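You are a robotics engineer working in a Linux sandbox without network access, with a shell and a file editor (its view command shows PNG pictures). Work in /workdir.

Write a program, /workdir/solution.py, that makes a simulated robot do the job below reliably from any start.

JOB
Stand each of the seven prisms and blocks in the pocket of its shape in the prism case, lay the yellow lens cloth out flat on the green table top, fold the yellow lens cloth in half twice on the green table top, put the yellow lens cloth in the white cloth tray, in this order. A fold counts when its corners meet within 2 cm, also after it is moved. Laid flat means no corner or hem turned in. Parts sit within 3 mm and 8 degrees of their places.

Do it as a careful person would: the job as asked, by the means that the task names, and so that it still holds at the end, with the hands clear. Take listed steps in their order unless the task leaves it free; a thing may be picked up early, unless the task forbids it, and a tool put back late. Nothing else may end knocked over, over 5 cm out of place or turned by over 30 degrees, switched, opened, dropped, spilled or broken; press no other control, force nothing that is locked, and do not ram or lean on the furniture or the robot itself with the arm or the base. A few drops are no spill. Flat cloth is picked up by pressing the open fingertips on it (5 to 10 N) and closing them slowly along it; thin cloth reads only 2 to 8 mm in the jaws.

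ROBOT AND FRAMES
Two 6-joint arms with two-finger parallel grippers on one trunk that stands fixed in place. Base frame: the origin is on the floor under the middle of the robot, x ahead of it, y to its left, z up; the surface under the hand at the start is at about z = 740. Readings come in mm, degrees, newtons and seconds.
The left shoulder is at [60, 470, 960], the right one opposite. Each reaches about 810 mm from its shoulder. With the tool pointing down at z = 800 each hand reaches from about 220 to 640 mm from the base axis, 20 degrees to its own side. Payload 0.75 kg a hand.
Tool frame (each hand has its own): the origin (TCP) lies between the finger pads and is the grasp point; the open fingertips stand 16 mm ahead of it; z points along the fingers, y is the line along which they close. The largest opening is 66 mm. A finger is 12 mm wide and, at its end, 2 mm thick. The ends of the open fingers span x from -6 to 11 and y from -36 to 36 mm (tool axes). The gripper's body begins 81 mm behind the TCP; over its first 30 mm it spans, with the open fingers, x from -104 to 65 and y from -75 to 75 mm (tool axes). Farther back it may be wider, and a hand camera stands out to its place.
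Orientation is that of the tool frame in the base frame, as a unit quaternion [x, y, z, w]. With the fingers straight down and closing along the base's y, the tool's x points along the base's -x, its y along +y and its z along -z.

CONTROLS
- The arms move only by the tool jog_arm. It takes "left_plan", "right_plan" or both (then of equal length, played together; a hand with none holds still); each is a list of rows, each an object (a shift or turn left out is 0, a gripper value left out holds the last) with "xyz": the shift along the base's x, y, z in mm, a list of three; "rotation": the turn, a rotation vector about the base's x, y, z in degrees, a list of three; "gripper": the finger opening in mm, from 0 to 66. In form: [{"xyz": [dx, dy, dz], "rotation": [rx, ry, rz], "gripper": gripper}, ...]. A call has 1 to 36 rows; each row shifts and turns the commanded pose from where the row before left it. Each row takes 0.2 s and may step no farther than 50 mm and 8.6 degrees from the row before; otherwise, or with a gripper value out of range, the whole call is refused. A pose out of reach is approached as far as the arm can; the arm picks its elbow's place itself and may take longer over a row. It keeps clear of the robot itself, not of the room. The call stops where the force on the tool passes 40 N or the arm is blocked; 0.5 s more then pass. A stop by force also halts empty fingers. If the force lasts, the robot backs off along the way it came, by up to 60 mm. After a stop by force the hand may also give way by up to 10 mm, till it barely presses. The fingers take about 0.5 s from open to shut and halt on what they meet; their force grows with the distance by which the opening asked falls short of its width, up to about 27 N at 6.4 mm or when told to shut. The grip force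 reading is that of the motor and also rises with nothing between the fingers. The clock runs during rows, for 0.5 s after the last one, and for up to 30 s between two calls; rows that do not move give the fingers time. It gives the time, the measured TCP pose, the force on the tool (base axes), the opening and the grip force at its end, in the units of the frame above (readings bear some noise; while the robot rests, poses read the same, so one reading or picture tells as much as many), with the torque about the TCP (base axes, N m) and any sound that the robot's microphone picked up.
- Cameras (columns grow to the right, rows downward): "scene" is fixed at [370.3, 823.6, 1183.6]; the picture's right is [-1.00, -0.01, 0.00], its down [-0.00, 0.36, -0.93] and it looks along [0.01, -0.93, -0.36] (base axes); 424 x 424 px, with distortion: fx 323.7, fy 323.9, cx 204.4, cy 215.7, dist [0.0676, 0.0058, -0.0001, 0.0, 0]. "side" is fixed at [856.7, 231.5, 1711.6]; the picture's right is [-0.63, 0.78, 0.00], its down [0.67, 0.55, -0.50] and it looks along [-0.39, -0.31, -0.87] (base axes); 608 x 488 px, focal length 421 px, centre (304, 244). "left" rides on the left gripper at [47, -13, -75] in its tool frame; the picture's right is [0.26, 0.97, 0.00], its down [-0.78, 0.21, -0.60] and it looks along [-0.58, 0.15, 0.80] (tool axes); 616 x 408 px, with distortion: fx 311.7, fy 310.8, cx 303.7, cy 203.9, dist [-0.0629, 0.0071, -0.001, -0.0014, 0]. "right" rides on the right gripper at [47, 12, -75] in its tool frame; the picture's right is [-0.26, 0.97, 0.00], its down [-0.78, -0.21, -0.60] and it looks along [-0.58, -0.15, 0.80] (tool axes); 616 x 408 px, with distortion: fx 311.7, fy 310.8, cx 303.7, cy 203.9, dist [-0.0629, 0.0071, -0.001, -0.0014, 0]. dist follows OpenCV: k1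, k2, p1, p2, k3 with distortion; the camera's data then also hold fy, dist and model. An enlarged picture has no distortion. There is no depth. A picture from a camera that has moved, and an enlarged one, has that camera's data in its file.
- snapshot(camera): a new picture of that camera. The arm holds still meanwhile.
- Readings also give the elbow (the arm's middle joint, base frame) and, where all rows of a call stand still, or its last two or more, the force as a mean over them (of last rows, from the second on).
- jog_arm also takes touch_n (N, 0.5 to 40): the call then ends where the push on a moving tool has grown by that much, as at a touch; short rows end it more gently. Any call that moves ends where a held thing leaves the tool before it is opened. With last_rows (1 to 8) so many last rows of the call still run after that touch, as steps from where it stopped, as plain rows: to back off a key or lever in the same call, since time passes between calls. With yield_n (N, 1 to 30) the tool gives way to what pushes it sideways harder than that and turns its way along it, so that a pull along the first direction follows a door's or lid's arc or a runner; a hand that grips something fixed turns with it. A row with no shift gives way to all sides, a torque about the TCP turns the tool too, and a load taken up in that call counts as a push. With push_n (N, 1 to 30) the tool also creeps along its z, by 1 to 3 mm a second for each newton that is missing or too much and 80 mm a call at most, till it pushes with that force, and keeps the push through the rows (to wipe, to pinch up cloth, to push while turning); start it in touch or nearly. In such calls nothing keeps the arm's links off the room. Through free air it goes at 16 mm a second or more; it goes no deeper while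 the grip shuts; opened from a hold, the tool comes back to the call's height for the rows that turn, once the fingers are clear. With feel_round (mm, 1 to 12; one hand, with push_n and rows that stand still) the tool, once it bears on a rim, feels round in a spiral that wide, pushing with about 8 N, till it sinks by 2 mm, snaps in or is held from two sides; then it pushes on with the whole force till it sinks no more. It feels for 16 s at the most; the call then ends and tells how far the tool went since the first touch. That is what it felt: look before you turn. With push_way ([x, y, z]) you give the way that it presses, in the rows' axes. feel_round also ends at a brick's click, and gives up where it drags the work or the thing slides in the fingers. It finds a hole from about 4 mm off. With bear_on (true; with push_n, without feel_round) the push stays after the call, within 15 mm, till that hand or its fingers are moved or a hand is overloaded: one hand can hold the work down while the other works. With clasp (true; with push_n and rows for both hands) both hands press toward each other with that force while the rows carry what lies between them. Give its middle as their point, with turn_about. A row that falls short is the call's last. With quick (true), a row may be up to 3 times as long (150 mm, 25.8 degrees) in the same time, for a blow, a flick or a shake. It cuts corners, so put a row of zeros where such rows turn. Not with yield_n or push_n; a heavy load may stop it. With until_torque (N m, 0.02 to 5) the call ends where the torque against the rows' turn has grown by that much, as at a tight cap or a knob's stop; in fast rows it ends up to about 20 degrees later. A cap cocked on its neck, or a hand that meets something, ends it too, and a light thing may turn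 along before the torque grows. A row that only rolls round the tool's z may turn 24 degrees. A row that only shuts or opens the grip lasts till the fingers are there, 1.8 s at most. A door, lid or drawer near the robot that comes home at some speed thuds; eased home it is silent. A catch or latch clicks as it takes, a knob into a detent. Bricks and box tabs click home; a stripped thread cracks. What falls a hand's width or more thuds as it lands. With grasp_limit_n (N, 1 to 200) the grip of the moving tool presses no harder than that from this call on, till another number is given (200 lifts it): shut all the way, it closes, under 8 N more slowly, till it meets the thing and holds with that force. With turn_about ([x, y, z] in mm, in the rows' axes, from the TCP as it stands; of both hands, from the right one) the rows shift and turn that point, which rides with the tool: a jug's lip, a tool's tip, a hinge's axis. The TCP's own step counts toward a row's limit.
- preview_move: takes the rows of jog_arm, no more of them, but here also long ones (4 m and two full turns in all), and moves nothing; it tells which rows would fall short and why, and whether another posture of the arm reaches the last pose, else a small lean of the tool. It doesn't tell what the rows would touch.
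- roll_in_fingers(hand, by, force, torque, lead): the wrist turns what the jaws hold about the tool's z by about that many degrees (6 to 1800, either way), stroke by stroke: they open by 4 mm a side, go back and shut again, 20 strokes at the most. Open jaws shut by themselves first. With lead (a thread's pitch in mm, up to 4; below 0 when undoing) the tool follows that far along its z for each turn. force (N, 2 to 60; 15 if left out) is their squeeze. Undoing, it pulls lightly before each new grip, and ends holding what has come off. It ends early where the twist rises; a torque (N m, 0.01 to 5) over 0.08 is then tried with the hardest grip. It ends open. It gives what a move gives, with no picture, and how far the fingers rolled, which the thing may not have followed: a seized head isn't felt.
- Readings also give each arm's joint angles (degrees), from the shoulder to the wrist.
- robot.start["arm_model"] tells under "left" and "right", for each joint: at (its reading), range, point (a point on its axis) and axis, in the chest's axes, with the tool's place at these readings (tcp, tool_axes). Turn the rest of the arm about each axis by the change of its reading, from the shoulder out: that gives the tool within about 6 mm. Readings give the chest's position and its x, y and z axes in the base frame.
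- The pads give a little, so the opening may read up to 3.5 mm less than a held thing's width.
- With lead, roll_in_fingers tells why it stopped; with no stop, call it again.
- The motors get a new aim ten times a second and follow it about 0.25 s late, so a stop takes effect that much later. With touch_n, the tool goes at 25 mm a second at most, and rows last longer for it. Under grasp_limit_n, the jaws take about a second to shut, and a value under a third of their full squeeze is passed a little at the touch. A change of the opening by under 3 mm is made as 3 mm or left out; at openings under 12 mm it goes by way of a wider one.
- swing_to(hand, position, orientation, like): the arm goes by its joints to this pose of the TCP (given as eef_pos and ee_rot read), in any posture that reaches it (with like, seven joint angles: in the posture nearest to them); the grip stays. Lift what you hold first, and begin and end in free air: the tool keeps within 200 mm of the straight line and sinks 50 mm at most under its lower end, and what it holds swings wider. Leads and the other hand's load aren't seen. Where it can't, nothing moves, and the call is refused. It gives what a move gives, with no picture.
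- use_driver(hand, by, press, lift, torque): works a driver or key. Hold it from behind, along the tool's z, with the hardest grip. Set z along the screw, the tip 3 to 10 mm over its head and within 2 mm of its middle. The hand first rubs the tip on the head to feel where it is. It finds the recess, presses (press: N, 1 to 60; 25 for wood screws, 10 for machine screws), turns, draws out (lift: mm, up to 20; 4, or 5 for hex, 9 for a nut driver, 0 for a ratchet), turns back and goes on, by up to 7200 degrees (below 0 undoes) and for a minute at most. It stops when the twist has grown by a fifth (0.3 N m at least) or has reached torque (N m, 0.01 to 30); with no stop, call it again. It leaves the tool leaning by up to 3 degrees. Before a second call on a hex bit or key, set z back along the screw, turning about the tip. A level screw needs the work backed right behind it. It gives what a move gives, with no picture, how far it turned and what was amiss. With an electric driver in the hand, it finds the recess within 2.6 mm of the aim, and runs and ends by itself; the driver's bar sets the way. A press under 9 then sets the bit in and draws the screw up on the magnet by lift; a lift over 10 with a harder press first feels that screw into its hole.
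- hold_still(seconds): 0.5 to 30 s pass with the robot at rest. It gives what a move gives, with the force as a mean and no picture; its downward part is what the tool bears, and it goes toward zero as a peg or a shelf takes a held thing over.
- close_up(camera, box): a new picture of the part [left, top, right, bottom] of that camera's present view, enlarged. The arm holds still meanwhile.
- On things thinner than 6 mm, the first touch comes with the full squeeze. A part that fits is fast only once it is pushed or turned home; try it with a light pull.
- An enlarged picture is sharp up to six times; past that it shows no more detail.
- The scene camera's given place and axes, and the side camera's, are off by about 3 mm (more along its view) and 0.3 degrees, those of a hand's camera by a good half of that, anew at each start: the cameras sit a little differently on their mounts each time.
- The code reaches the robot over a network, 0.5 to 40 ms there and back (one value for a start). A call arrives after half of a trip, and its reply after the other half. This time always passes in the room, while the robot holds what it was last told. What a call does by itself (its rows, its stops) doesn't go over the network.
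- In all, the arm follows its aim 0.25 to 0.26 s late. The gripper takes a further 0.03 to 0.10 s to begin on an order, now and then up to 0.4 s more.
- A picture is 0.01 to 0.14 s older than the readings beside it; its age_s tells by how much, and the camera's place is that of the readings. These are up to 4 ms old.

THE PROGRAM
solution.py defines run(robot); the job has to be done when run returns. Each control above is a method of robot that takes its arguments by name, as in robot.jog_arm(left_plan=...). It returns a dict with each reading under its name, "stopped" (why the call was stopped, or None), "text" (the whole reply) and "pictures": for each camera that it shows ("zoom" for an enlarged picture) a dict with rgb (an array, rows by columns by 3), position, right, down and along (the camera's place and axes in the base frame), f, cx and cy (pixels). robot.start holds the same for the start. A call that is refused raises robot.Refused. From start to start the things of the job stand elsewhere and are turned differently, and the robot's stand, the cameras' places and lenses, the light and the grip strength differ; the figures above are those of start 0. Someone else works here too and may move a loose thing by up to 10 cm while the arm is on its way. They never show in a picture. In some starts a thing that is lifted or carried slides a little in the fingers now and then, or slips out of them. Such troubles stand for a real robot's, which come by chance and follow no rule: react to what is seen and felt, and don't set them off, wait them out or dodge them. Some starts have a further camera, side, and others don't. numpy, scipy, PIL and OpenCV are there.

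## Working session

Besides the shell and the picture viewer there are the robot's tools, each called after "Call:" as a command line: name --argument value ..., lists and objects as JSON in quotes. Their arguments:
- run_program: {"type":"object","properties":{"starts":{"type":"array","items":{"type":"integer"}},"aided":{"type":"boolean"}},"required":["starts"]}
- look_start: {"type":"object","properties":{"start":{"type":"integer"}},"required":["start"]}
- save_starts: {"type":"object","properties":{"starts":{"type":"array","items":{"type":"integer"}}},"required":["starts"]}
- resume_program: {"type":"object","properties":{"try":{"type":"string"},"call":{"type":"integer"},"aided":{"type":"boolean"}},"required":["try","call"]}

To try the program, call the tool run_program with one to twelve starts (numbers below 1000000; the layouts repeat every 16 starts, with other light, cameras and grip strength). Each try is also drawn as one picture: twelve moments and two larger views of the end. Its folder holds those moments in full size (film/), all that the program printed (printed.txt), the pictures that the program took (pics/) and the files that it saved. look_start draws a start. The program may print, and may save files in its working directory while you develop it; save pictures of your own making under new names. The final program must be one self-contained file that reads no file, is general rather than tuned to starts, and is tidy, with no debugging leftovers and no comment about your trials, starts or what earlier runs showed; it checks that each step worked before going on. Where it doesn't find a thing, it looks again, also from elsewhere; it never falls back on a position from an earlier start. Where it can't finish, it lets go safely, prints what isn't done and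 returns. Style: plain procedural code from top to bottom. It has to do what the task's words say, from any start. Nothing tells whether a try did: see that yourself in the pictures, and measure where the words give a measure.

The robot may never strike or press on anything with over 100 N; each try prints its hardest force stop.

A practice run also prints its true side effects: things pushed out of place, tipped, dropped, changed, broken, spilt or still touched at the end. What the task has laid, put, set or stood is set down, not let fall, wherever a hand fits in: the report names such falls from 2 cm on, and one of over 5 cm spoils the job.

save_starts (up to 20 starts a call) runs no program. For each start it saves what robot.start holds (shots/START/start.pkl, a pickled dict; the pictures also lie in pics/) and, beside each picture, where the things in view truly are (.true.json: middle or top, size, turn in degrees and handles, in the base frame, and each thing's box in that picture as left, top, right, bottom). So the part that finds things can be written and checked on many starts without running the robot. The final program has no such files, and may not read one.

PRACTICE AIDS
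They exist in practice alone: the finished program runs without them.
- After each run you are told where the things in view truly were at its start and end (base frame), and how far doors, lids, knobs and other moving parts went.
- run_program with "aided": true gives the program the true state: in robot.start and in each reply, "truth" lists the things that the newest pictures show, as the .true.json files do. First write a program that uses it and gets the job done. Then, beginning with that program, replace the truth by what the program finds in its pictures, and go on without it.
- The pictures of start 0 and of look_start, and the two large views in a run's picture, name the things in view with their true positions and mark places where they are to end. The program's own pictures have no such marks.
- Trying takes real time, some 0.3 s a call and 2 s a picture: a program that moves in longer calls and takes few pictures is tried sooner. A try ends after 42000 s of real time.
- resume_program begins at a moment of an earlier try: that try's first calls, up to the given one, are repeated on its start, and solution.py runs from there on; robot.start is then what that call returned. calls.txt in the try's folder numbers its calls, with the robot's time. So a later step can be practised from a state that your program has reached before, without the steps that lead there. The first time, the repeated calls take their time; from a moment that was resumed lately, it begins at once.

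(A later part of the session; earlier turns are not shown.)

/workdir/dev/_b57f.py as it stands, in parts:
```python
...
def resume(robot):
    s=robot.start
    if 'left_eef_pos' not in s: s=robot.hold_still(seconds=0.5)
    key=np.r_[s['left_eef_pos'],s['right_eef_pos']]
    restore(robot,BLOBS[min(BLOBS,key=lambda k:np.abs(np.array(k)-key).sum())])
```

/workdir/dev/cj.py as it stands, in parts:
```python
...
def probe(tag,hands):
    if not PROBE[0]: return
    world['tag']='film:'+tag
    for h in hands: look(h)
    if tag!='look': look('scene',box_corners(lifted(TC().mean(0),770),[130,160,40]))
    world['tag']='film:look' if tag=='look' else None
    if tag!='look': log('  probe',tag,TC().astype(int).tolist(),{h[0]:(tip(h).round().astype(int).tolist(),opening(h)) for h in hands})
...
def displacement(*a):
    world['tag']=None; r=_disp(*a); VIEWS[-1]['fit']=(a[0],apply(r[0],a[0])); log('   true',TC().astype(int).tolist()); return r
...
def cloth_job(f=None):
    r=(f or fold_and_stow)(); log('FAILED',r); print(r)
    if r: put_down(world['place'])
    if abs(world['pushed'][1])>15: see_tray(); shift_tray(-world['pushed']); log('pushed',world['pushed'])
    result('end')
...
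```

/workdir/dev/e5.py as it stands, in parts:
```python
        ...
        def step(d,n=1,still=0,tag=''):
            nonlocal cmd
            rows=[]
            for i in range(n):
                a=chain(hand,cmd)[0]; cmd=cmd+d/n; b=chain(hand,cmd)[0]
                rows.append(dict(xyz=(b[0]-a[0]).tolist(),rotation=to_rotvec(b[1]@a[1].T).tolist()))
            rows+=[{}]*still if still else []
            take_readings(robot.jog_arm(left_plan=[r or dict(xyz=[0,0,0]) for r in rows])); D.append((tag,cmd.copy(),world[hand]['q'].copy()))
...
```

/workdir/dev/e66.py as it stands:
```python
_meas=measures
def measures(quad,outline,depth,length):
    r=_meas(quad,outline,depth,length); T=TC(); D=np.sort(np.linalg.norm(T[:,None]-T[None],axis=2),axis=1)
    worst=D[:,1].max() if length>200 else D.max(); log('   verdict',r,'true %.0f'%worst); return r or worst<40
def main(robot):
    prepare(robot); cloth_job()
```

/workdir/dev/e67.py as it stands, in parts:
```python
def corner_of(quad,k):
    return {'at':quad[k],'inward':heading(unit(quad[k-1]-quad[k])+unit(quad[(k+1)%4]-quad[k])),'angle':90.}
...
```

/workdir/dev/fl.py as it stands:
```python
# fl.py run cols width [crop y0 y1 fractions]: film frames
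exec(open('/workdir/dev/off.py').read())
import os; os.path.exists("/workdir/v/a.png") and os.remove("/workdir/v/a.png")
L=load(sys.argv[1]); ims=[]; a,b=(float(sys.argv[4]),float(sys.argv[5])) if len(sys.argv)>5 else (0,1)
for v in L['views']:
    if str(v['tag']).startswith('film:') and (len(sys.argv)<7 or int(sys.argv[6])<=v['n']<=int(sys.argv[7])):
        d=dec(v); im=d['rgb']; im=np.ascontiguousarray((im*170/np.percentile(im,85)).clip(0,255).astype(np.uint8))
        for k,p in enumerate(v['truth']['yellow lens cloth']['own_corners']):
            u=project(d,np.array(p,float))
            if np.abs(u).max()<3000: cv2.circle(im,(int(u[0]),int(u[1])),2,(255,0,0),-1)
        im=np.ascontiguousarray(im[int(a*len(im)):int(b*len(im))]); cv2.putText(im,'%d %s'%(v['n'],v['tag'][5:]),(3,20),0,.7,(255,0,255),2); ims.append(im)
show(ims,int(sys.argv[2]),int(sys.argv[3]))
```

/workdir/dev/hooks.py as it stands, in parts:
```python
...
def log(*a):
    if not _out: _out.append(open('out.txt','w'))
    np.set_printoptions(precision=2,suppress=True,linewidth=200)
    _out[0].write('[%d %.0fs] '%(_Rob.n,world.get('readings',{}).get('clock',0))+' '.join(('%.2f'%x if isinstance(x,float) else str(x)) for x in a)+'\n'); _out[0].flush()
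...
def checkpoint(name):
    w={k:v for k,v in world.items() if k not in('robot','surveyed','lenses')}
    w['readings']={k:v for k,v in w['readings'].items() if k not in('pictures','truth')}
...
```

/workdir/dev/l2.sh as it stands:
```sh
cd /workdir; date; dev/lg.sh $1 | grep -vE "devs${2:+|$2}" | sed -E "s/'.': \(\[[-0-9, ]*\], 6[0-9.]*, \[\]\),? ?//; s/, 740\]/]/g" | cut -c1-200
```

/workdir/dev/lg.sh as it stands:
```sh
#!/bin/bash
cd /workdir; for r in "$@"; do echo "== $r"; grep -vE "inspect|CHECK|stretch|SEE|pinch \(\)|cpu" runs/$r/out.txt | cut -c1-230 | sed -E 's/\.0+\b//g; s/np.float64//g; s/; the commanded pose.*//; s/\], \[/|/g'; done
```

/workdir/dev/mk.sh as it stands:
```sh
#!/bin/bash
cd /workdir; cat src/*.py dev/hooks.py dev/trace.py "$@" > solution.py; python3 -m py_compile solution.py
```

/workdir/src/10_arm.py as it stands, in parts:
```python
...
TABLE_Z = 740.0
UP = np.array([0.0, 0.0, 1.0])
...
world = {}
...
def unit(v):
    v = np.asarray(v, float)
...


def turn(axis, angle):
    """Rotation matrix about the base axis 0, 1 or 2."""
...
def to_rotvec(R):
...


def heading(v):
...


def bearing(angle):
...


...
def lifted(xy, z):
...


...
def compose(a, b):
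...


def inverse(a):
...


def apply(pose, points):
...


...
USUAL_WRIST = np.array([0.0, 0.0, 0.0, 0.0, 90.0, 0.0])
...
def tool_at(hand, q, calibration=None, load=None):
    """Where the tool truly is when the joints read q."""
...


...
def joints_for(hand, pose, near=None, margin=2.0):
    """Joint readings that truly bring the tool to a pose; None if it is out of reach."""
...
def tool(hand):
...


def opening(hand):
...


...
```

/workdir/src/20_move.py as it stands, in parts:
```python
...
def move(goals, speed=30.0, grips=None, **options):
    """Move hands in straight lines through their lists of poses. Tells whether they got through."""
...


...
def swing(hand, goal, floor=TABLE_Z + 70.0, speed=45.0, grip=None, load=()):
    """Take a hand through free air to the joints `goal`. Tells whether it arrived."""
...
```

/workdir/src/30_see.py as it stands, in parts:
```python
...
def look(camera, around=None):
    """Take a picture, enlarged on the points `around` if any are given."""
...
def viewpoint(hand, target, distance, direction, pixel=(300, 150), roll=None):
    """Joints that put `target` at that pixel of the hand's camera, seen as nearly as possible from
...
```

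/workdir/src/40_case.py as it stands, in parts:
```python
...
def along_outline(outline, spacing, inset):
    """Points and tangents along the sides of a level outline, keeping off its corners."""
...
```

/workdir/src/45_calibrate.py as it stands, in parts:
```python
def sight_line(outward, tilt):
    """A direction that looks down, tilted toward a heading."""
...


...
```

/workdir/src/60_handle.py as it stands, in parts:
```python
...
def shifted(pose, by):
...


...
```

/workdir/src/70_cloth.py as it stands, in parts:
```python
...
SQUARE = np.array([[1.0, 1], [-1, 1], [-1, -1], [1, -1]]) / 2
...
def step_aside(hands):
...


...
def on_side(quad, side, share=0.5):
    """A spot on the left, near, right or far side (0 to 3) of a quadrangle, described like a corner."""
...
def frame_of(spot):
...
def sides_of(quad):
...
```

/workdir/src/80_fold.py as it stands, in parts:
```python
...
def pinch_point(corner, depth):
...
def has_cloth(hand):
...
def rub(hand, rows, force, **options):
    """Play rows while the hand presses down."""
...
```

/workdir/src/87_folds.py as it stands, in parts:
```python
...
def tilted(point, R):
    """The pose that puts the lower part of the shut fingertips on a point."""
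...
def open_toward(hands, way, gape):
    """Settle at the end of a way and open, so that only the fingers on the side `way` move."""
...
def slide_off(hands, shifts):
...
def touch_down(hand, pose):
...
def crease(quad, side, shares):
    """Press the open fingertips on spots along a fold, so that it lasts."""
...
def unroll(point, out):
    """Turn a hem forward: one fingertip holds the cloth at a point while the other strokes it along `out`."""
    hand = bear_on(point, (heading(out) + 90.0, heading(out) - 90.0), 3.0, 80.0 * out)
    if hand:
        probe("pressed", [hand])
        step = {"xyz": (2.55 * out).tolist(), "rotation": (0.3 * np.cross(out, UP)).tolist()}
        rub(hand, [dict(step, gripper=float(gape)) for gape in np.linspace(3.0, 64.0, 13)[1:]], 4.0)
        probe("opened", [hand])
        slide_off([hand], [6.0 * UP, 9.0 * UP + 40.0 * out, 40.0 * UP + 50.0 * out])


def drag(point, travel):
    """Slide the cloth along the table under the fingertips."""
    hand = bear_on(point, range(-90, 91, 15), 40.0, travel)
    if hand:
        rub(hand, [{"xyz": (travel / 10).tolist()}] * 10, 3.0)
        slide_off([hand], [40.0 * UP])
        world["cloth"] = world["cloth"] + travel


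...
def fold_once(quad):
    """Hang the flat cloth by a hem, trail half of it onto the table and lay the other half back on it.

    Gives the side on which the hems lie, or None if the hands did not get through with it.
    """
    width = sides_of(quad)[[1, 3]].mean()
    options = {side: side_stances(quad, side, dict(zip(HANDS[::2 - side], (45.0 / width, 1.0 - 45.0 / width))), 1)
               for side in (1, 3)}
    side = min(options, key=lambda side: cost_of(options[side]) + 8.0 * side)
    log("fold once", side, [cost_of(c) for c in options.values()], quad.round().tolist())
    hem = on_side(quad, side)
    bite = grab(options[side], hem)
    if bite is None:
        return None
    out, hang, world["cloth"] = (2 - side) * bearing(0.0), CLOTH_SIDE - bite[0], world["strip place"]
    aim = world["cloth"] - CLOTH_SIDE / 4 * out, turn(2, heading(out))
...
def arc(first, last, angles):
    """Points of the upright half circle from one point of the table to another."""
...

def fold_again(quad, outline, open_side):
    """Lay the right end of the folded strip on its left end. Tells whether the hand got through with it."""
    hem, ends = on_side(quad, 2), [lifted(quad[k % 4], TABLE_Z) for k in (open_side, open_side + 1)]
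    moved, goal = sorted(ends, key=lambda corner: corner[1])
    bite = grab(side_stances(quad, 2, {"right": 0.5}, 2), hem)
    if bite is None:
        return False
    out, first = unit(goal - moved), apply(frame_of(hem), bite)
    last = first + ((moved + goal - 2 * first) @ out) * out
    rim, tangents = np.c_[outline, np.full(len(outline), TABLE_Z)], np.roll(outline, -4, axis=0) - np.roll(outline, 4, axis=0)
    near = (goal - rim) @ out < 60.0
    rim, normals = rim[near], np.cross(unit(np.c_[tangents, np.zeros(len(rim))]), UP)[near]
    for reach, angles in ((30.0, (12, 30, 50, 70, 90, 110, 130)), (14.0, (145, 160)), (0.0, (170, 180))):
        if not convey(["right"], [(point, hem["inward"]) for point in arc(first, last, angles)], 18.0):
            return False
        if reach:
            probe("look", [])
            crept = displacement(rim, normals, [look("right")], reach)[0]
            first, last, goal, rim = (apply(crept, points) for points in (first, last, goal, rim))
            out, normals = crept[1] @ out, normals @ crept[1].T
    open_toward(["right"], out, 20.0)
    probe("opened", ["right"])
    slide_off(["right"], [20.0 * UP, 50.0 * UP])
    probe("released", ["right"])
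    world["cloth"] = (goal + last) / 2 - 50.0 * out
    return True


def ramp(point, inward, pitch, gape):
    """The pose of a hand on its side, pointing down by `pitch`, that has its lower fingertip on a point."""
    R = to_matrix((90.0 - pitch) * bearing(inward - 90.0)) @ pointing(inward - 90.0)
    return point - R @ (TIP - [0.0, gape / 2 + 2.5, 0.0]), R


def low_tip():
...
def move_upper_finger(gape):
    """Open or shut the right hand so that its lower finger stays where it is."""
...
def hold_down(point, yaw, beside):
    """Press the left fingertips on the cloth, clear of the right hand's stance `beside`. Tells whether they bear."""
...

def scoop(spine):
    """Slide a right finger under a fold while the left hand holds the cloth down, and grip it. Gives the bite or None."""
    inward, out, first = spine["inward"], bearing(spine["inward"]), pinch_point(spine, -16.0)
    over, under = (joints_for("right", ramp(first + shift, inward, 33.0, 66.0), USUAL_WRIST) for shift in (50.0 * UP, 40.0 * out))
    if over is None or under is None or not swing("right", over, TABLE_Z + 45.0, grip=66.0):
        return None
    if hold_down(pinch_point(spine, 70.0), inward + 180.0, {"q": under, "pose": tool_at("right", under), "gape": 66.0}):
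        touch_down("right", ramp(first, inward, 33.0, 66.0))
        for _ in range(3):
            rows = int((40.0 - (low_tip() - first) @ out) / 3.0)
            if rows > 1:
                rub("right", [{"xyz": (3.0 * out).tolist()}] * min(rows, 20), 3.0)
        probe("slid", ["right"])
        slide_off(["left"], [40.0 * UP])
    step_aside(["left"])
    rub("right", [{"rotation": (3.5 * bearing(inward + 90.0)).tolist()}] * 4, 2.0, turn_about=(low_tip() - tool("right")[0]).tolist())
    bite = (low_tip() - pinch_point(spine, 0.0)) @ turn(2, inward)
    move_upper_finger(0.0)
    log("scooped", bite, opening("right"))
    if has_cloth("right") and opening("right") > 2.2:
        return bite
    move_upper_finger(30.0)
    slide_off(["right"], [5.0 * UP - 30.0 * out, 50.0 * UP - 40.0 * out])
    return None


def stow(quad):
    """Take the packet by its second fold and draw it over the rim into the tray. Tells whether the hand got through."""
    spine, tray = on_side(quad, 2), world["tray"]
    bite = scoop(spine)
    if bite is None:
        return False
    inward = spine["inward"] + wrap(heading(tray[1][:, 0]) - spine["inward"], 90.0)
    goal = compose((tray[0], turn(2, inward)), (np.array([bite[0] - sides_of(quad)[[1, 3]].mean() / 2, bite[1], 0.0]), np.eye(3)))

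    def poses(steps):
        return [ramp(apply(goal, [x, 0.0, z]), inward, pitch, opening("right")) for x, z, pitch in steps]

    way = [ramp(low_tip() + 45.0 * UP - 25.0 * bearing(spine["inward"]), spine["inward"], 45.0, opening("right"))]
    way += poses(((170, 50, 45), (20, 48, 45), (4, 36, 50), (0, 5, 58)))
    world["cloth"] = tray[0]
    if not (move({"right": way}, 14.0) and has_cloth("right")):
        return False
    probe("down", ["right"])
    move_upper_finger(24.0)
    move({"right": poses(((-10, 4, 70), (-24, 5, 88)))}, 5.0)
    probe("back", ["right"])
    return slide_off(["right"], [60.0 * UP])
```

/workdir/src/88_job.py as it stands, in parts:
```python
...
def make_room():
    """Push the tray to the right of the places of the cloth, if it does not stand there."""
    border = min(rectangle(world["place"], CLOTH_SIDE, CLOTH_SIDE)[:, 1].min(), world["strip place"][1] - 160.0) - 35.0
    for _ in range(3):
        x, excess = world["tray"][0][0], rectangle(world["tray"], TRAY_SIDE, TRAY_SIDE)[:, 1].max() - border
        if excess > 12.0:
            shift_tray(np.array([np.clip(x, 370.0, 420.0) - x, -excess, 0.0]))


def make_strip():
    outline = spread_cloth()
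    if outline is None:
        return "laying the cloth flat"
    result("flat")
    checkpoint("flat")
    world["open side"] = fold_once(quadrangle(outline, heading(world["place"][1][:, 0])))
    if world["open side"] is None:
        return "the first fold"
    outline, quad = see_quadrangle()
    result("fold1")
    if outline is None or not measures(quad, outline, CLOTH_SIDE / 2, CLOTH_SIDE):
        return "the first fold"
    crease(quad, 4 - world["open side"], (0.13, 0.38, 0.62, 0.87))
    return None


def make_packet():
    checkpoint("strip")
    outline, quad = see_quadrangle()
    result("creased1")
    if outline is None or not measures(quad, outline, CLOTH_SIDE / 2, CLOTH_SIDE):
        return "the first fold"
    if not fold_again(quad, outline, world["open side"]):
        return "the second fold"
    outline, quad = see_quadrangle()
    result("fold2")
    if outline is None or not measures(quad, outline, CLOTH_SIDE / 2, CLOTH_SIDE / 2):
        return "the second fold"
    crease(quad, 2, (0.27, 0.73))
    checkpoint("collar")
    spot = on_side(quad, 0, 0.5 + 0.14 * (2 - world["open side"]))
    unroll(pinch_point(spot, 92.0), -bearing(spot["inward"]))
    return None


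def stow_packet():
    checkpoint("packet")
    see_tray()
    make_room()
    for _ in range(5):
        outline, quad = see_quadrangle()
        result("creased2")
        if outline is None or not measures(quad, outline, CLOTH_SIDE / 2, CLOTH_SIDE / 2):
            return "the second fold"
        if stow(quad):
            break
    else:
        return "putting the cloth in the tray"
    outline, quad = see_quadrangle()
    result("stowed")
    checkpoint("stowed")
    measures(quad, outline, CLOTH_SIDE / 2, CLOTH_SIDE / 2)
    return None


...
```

View /workdir/v/a.png

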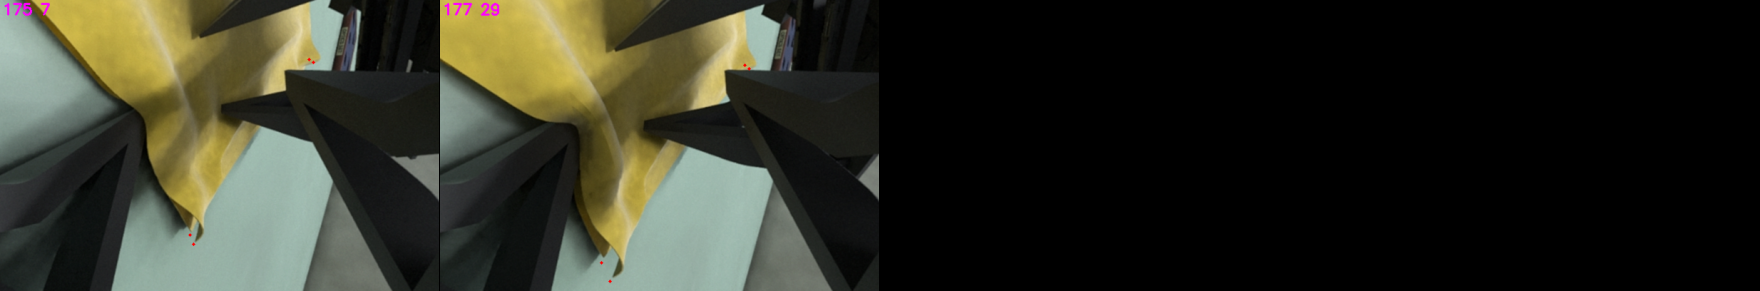

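```bash
cd /workdir && python3 - <<'EOF'
s=open('src/87_folds.py').read()
a=s.index('def fold_again'); b=s.index('def ramp(')
s=s[:a]+s[b:]
a=s.index('def scoop('); b=s.index('def stow(')
s=s[:a]+'''def glide(point, inward, pitch):
    """Slide the lower fingertip of the right hand along the table to a point, turning the hand about it."""
    for _ in range(3):
        shift = lifted(point - low_tip(), 0.0)
        twist = to_rotvec(ramp(point, inward, pitch, 0.0)[1] @ tool("right")[1].T)
        rows = min(int(max(np.linalg.norm(shift), np.linalg.norm(twist)) / 3.0), 33)
        if rows > 1:
            rub("right", [{"xyz": (shift / rows).tolist(), "rotation": (twist / rows).tolist()}] * rows, 3.0,
                turn_about=(low_tip() - tool("right")[0]).tolist())


def scoop(entry, spot):
    """Slide a right finger under a fold at `entry`, while the left hand holds the cloth down, and grip all its layers
    at `spot`. Gives the fingertips' place in the frame of that spot, or None."""
    inward, first, last = spot["inward"], pinch_point(entry, -18.0), pinch_point(spot, 22.0)
    over = joints_for("right", ramp(first + 50.0 * UP, entry["inward"], 33.0, 66.0), USUAL_WRIST)
    under = joints_for("right", ramp(last, inward, 33.0, 66.0), USUAL_WRIST)
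    if over is None or under is None or not swing("right", over, TABLE_Z + 45.0, grip=66.0):
        return None
    if not hold_down(pinch_point(spot, 78.0), inward + 180.0, {"q": under, "pose": tool_at("right", under), "gape": 66.0}):
        return None
    touch_down("right", ramp(first, entry["inward"], 33.0, 66.0))
    glide(pinch_point(entry, 25.0), entry["inward"], 33.0)
    probe("in", ["right"])
    glide(last, inward, 33.0)
    probe("slid", ["right"])
    slide_off(["left"], [40.0 * UP, 70.0 * (UP - unit(lifted(last - world["left"]["shoulder"], 0.0)))])
    glide(last, inward, 47.0)
    bite = apply(inverse(frame_of(spot)), lifted(low_tip(), TABLE_Z))
    move_upper_finger(0.0)
    log("scooped", bite, opening("right"))
    probe("shut", ["right"])
    if has_cloth("right"):
        return bite
    move_upper_finger(30.0)
    slide_off(["right"], [5.0 * UP - 30.0 * bearing(inward), 50.0 * UP - 40.0 * bearing(inward)])
    return None


def bear_along(steps, speed):
    """Lead the gripping right fingertips through steps (point, inward, pitch). Tells whether they still hold the cloth."""
    return move({"right": [tilted(step[0], ramp(*step, 0.0)[1]) for step in steps]}, speed) and has_cloth("right")


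def fold_again(quad, outline):
    """Lay the right end of the folded strip on its left end. Tells whether the hand got through with it."""
    end, fold = on_side(quad, 2), on_side(quad, 3, 0.04)
    bite = scoop(dict(fold, inward=fold["inward"] - 45.0), end)
    if bite is None:
        return False
    across = sides_of(quad)[2] / 2 + bite[1]
    first, goal = apply(frame_of(end), bite), frame_of(on_side(quad, 0, 1.0))
    goal = apply(goal, [bite[0], -across, 0.0]), goal[1] @ turn(2, 180.0)
    pull = min(goal[0][1] + 130.0, 220.0) * unit(first - goal[0])
    first, goal = first + pull, shifted(goal, pull)
    rim, tangents = along_outline(SQUARE * [60.0, sides_of(quad)[0]] + [30.0, 0.0], 3.0, 8.0)
    frame, own = shifted(frame_of(on_side(quad, 0)), pull), rim[:, 0] < 55.0
    rim, normals = apply(frame, rim[own]), np.cross(tangents, UP)[own] @ frame[1].T

    def page_turn(angles):
        headings = np.interp(angles, (60, 150), (end["inward"], heading(goal[1][:, 0])))
        return list(zip(arc(first, goal[0], angles), headings, np.clip(angles, 47.0, END_PITCH)))

    drawn = [(first - 0.85 * pull + 40.0 * UP, end["inward"], 47.0), (first + 45.0 * UP, end["inward"], 47.0)]
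    if not bear_along(drawn + page_turn((30, 50, 70, 90, 105)), 16.0):
        return False
    q = viewpoint("left", frame[0], 260.0, sight_line(-70.0, 35.0))
    if q is not None and swing("left", q, grip=66.0):
        probe("look", [])
        crept = displacement(rim, normals, [look("left")], 35.0)[0]
        first, goal = apply(crept, first), compose(crept, goal)
    step_aside(["left"])
    probe("up", ["right"])
    way = page_turn((125, 145, 160, 170, 180))
    if not bear_along(way, 16.0):
        return False
    world["right"]["stance"] = {"pose": tilted(way[-1][0], ramp(*way[-1], 0.0)[1])}
    out = goal[1][:, 0]
    checkpoint("landed")
    open_toward(["right"], -out, 20.0)
    probe("opened", ["right"])
    slide_off(["right"], [12.0 * out, 28.0 * out + 5.0 * UP, 40.0 * out + 50.0 * UP])
    probe("released", ["right"])
    world["cloth"] = goal[0] - 50.0 * out
    return True


END_PITCH = 120.0


'''+s[b:]
s=s.replace("    bite = scoop(spine)\n","    bite = scoop(spine, spine)\n")
s=s.replace('''def drag(point''','''def corner_of(quad, k):
    return {"at": quad[k], "inward": heading(unit(quad[k - 1] - quad[k]) + unit(quad[(k + 1) % 4] - quad[k]))}


def iron(quad, k):
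    """Stroke a corner of the cloth outward, so that it lies down if it is turned up."""
    corner = corner_of(quad, k)
    unroll(pinch_point(corner, 74.0), -bearing(corner["inward"]))


def drag(point''')
s=s.replace('''        rub(hand, [dict(step, gripper=float(gape)) for gape in np.linspace(3.0, 64.0, 13)[1:]], 4.0)
''','''        rows = [dict(step, gripper=float(gape)) for gape in np.linspace(3.0, 64.0, 13)[1:]]
        rub(hand, rows + [{"rotation": (1.2 * np.cross(UP, out)).tolist()}] * 3, 4.0)
''').replace('''        probe("pressed", [hand])
''','')
s=s.replace("for side in (1, 3)}","for side in (1,)}")
open('src/87_folds.py','w').write(s)
s=open('src/88_job.py').read()
s=s.replace('world["strip place"][1] - 160.0) - 35.0','world["strip place"][1] - 280.0) - 35.0')
s=s.replace('''    crease(quad, 4 - world["open side"], (0.13, 0.38, 0.62, 0.87))
''','''    crease(quad, 3, (0.13, 0.38, 0.62, 0.87))
    for corner in (1, 2):
        iron(quad, corner)
''').replace('fold_again(quad, outline, world["open side"])','fold_again(quad, outline)')
s=s.replace('''    spot = on_side(quad, 0, 0.5 + 0.14 * (2 - world["open side"]))
    unroll(pinch_point(spot, 92.0), -bearing(spot["inward"]))
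''','''    iron(quad, 1)
''').replace('''        if stow(quad):''','''        lack = world["strip place"][1] - 60.0 - on_side(quad, 2)["at"][1]
        if lack > 30.0:
            drag(quad.mean(axis=0), lack * bearing(90.0))
        elif stow(quad):''')
open('src/88_job.py','w').write(s)
EOF
cat > dev/e69.py <<'EOF'
def main(robot):
    resume(robot); make_room(); cloth_job()
EOF
sed -i '/^def main/,$d' dev/e66.py; cat dev/e66.py >> dev/cj.py; dev/mk.sh dev/_b57f.py dev/cj.py dev/e69.py
```

```text
(no output)
```

Call:
resume_program --try "077_start57" --call 110 --aided true

```text
start 57: the program ran to its end; ended at 267 s after 24 calls; force stops 0; side effects: none; picture: runs/080_start57/film.png
truly, at the start (base frame, mm): prism case middle [569.0, 392.0, 749.0], turned -59.0 degrees; triangular prism middle [315.0, 281.0, 761.0], turned 114.0 degrees; half round block middle [309.0, 476.0, 761.0], turned -99.0 degrees; right angle prism middle [373.0, 485.0, 761.0], turned -81.0 degrees; oblong block middle [304.0, 396.0, 761.0], turned -11.0 degrees; round rod lens middle [386.0, 278.0, 761.0], turned 14.0 degrees; splitter cube middle [367.0, 428.0, 761.0], turned -71.0 degrees; trapezoid prism middle [366.0, 366.0, 761.0], turned -103.0 degrees; yellow lens cloth middle [656.0, -263.0, 757.0], its own corners [[602.0, -205.0, 741.0], [672.0, -231.0, 741.0], [726.0, -388.0, 741.0], [670.0, -214.0, 746.0]], 20% lying open; green table top top [635.0, 350.0, 740.0], turned -90.0 degrees; white cloth tray inside top [387.0, -147.0, 743.0], turned -72.0 degrees; white cloth tray middle [387.0, -147.0, 752.0], turned -72.0 degrees; black pad middle [337.0, 400.0, 743.0], turned -91.0 degrees
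truly, at the end (base frame, mm): prism case middle [569.0, 392.0, 749.0], turned -59.0 degrees; triangular prism middle [315.0, 281.0, 761.0], turned 114.0 degrees; half round block middle [309.0, 476.0, 761.0], turned -99.0 degrees; right angle prism middle [373.0, 485.0, 761.0], turned -81.0 degrees; oblong block middle [304.0, 396.0, 761.0], turned -11.0 degrees; round rod lens middle [386.0, 278.0, 761.0], turned 14.0 degrees; splitter cube middle [367.0, 428.0, 761.0], turned -71.0 degrees; trapezoid prism middle [366.0, 366.0, 761.0], turned -103.0 degrees; yellow lens cloth middle [391.0, 10.0, 747.0], its own corners [[459.0, -115.0, 741.0], [559.0, 103.0, 741.0], [277.0, 156.0, 751.0], [255.0, -90.0, 742.0]], 69% lying open; green table top top [635.0, 350.0, 740.0], turned -90.0 degrees; white cloth tray inside top [364.0, -161.0, 743.0], turned -68.0 degrees; white cloth tray middle [364.0, -161.0, 752.0], turned -68.0 degrees
the first fold
```

```bash
cd /workdir && dev/l2.sh 080_start57 verdict; python3 dev/fl.py 080_start57 6 310
```

```text
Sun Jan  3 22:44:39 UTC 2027
== 080_start57
[116 230s] push_tray () -> True open 65.5 59.8
[118 233s] tray [ 442. -500.  743.] 21 [22.   10.65  0.  ]
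[121 237s] RES flat max 407 []
[121 237s] fold once 1 [(55.977054446069104)] [[558, 99|270, 139|242, -146|521, -187]]
[124 241s]   grab () -> None open 65.5 65.9
[124 241s] fold_once () -> None open 65.5 65.9
[124 241s] FAILED the first fold
[131 264s] push_tray () -> True open 65.5 59.8
[134 267s] tray [ 366. -160.  743.] 21 [-22. -16.   0.]
[134 267s] pushed [-22. -16.   0.]
[134 267s] RES end max 360 []Traceback (most recent call last):
  File "/workdir/dev/fl.py", line 12, in <module>
    show(ims,int(sys.argv[2]),int(sys.argv[3]))
    ~~~~^^^^^^^^^^^^^^^^^^^^^^^^^^^^^^^^^^^^^^^
  File "<string>", line 13, in show
IndexError: list index out of range
```

View /workdir/v/a.png

```text
The path /workdir/v/a.png does not exist. Please provide a valid path.
```

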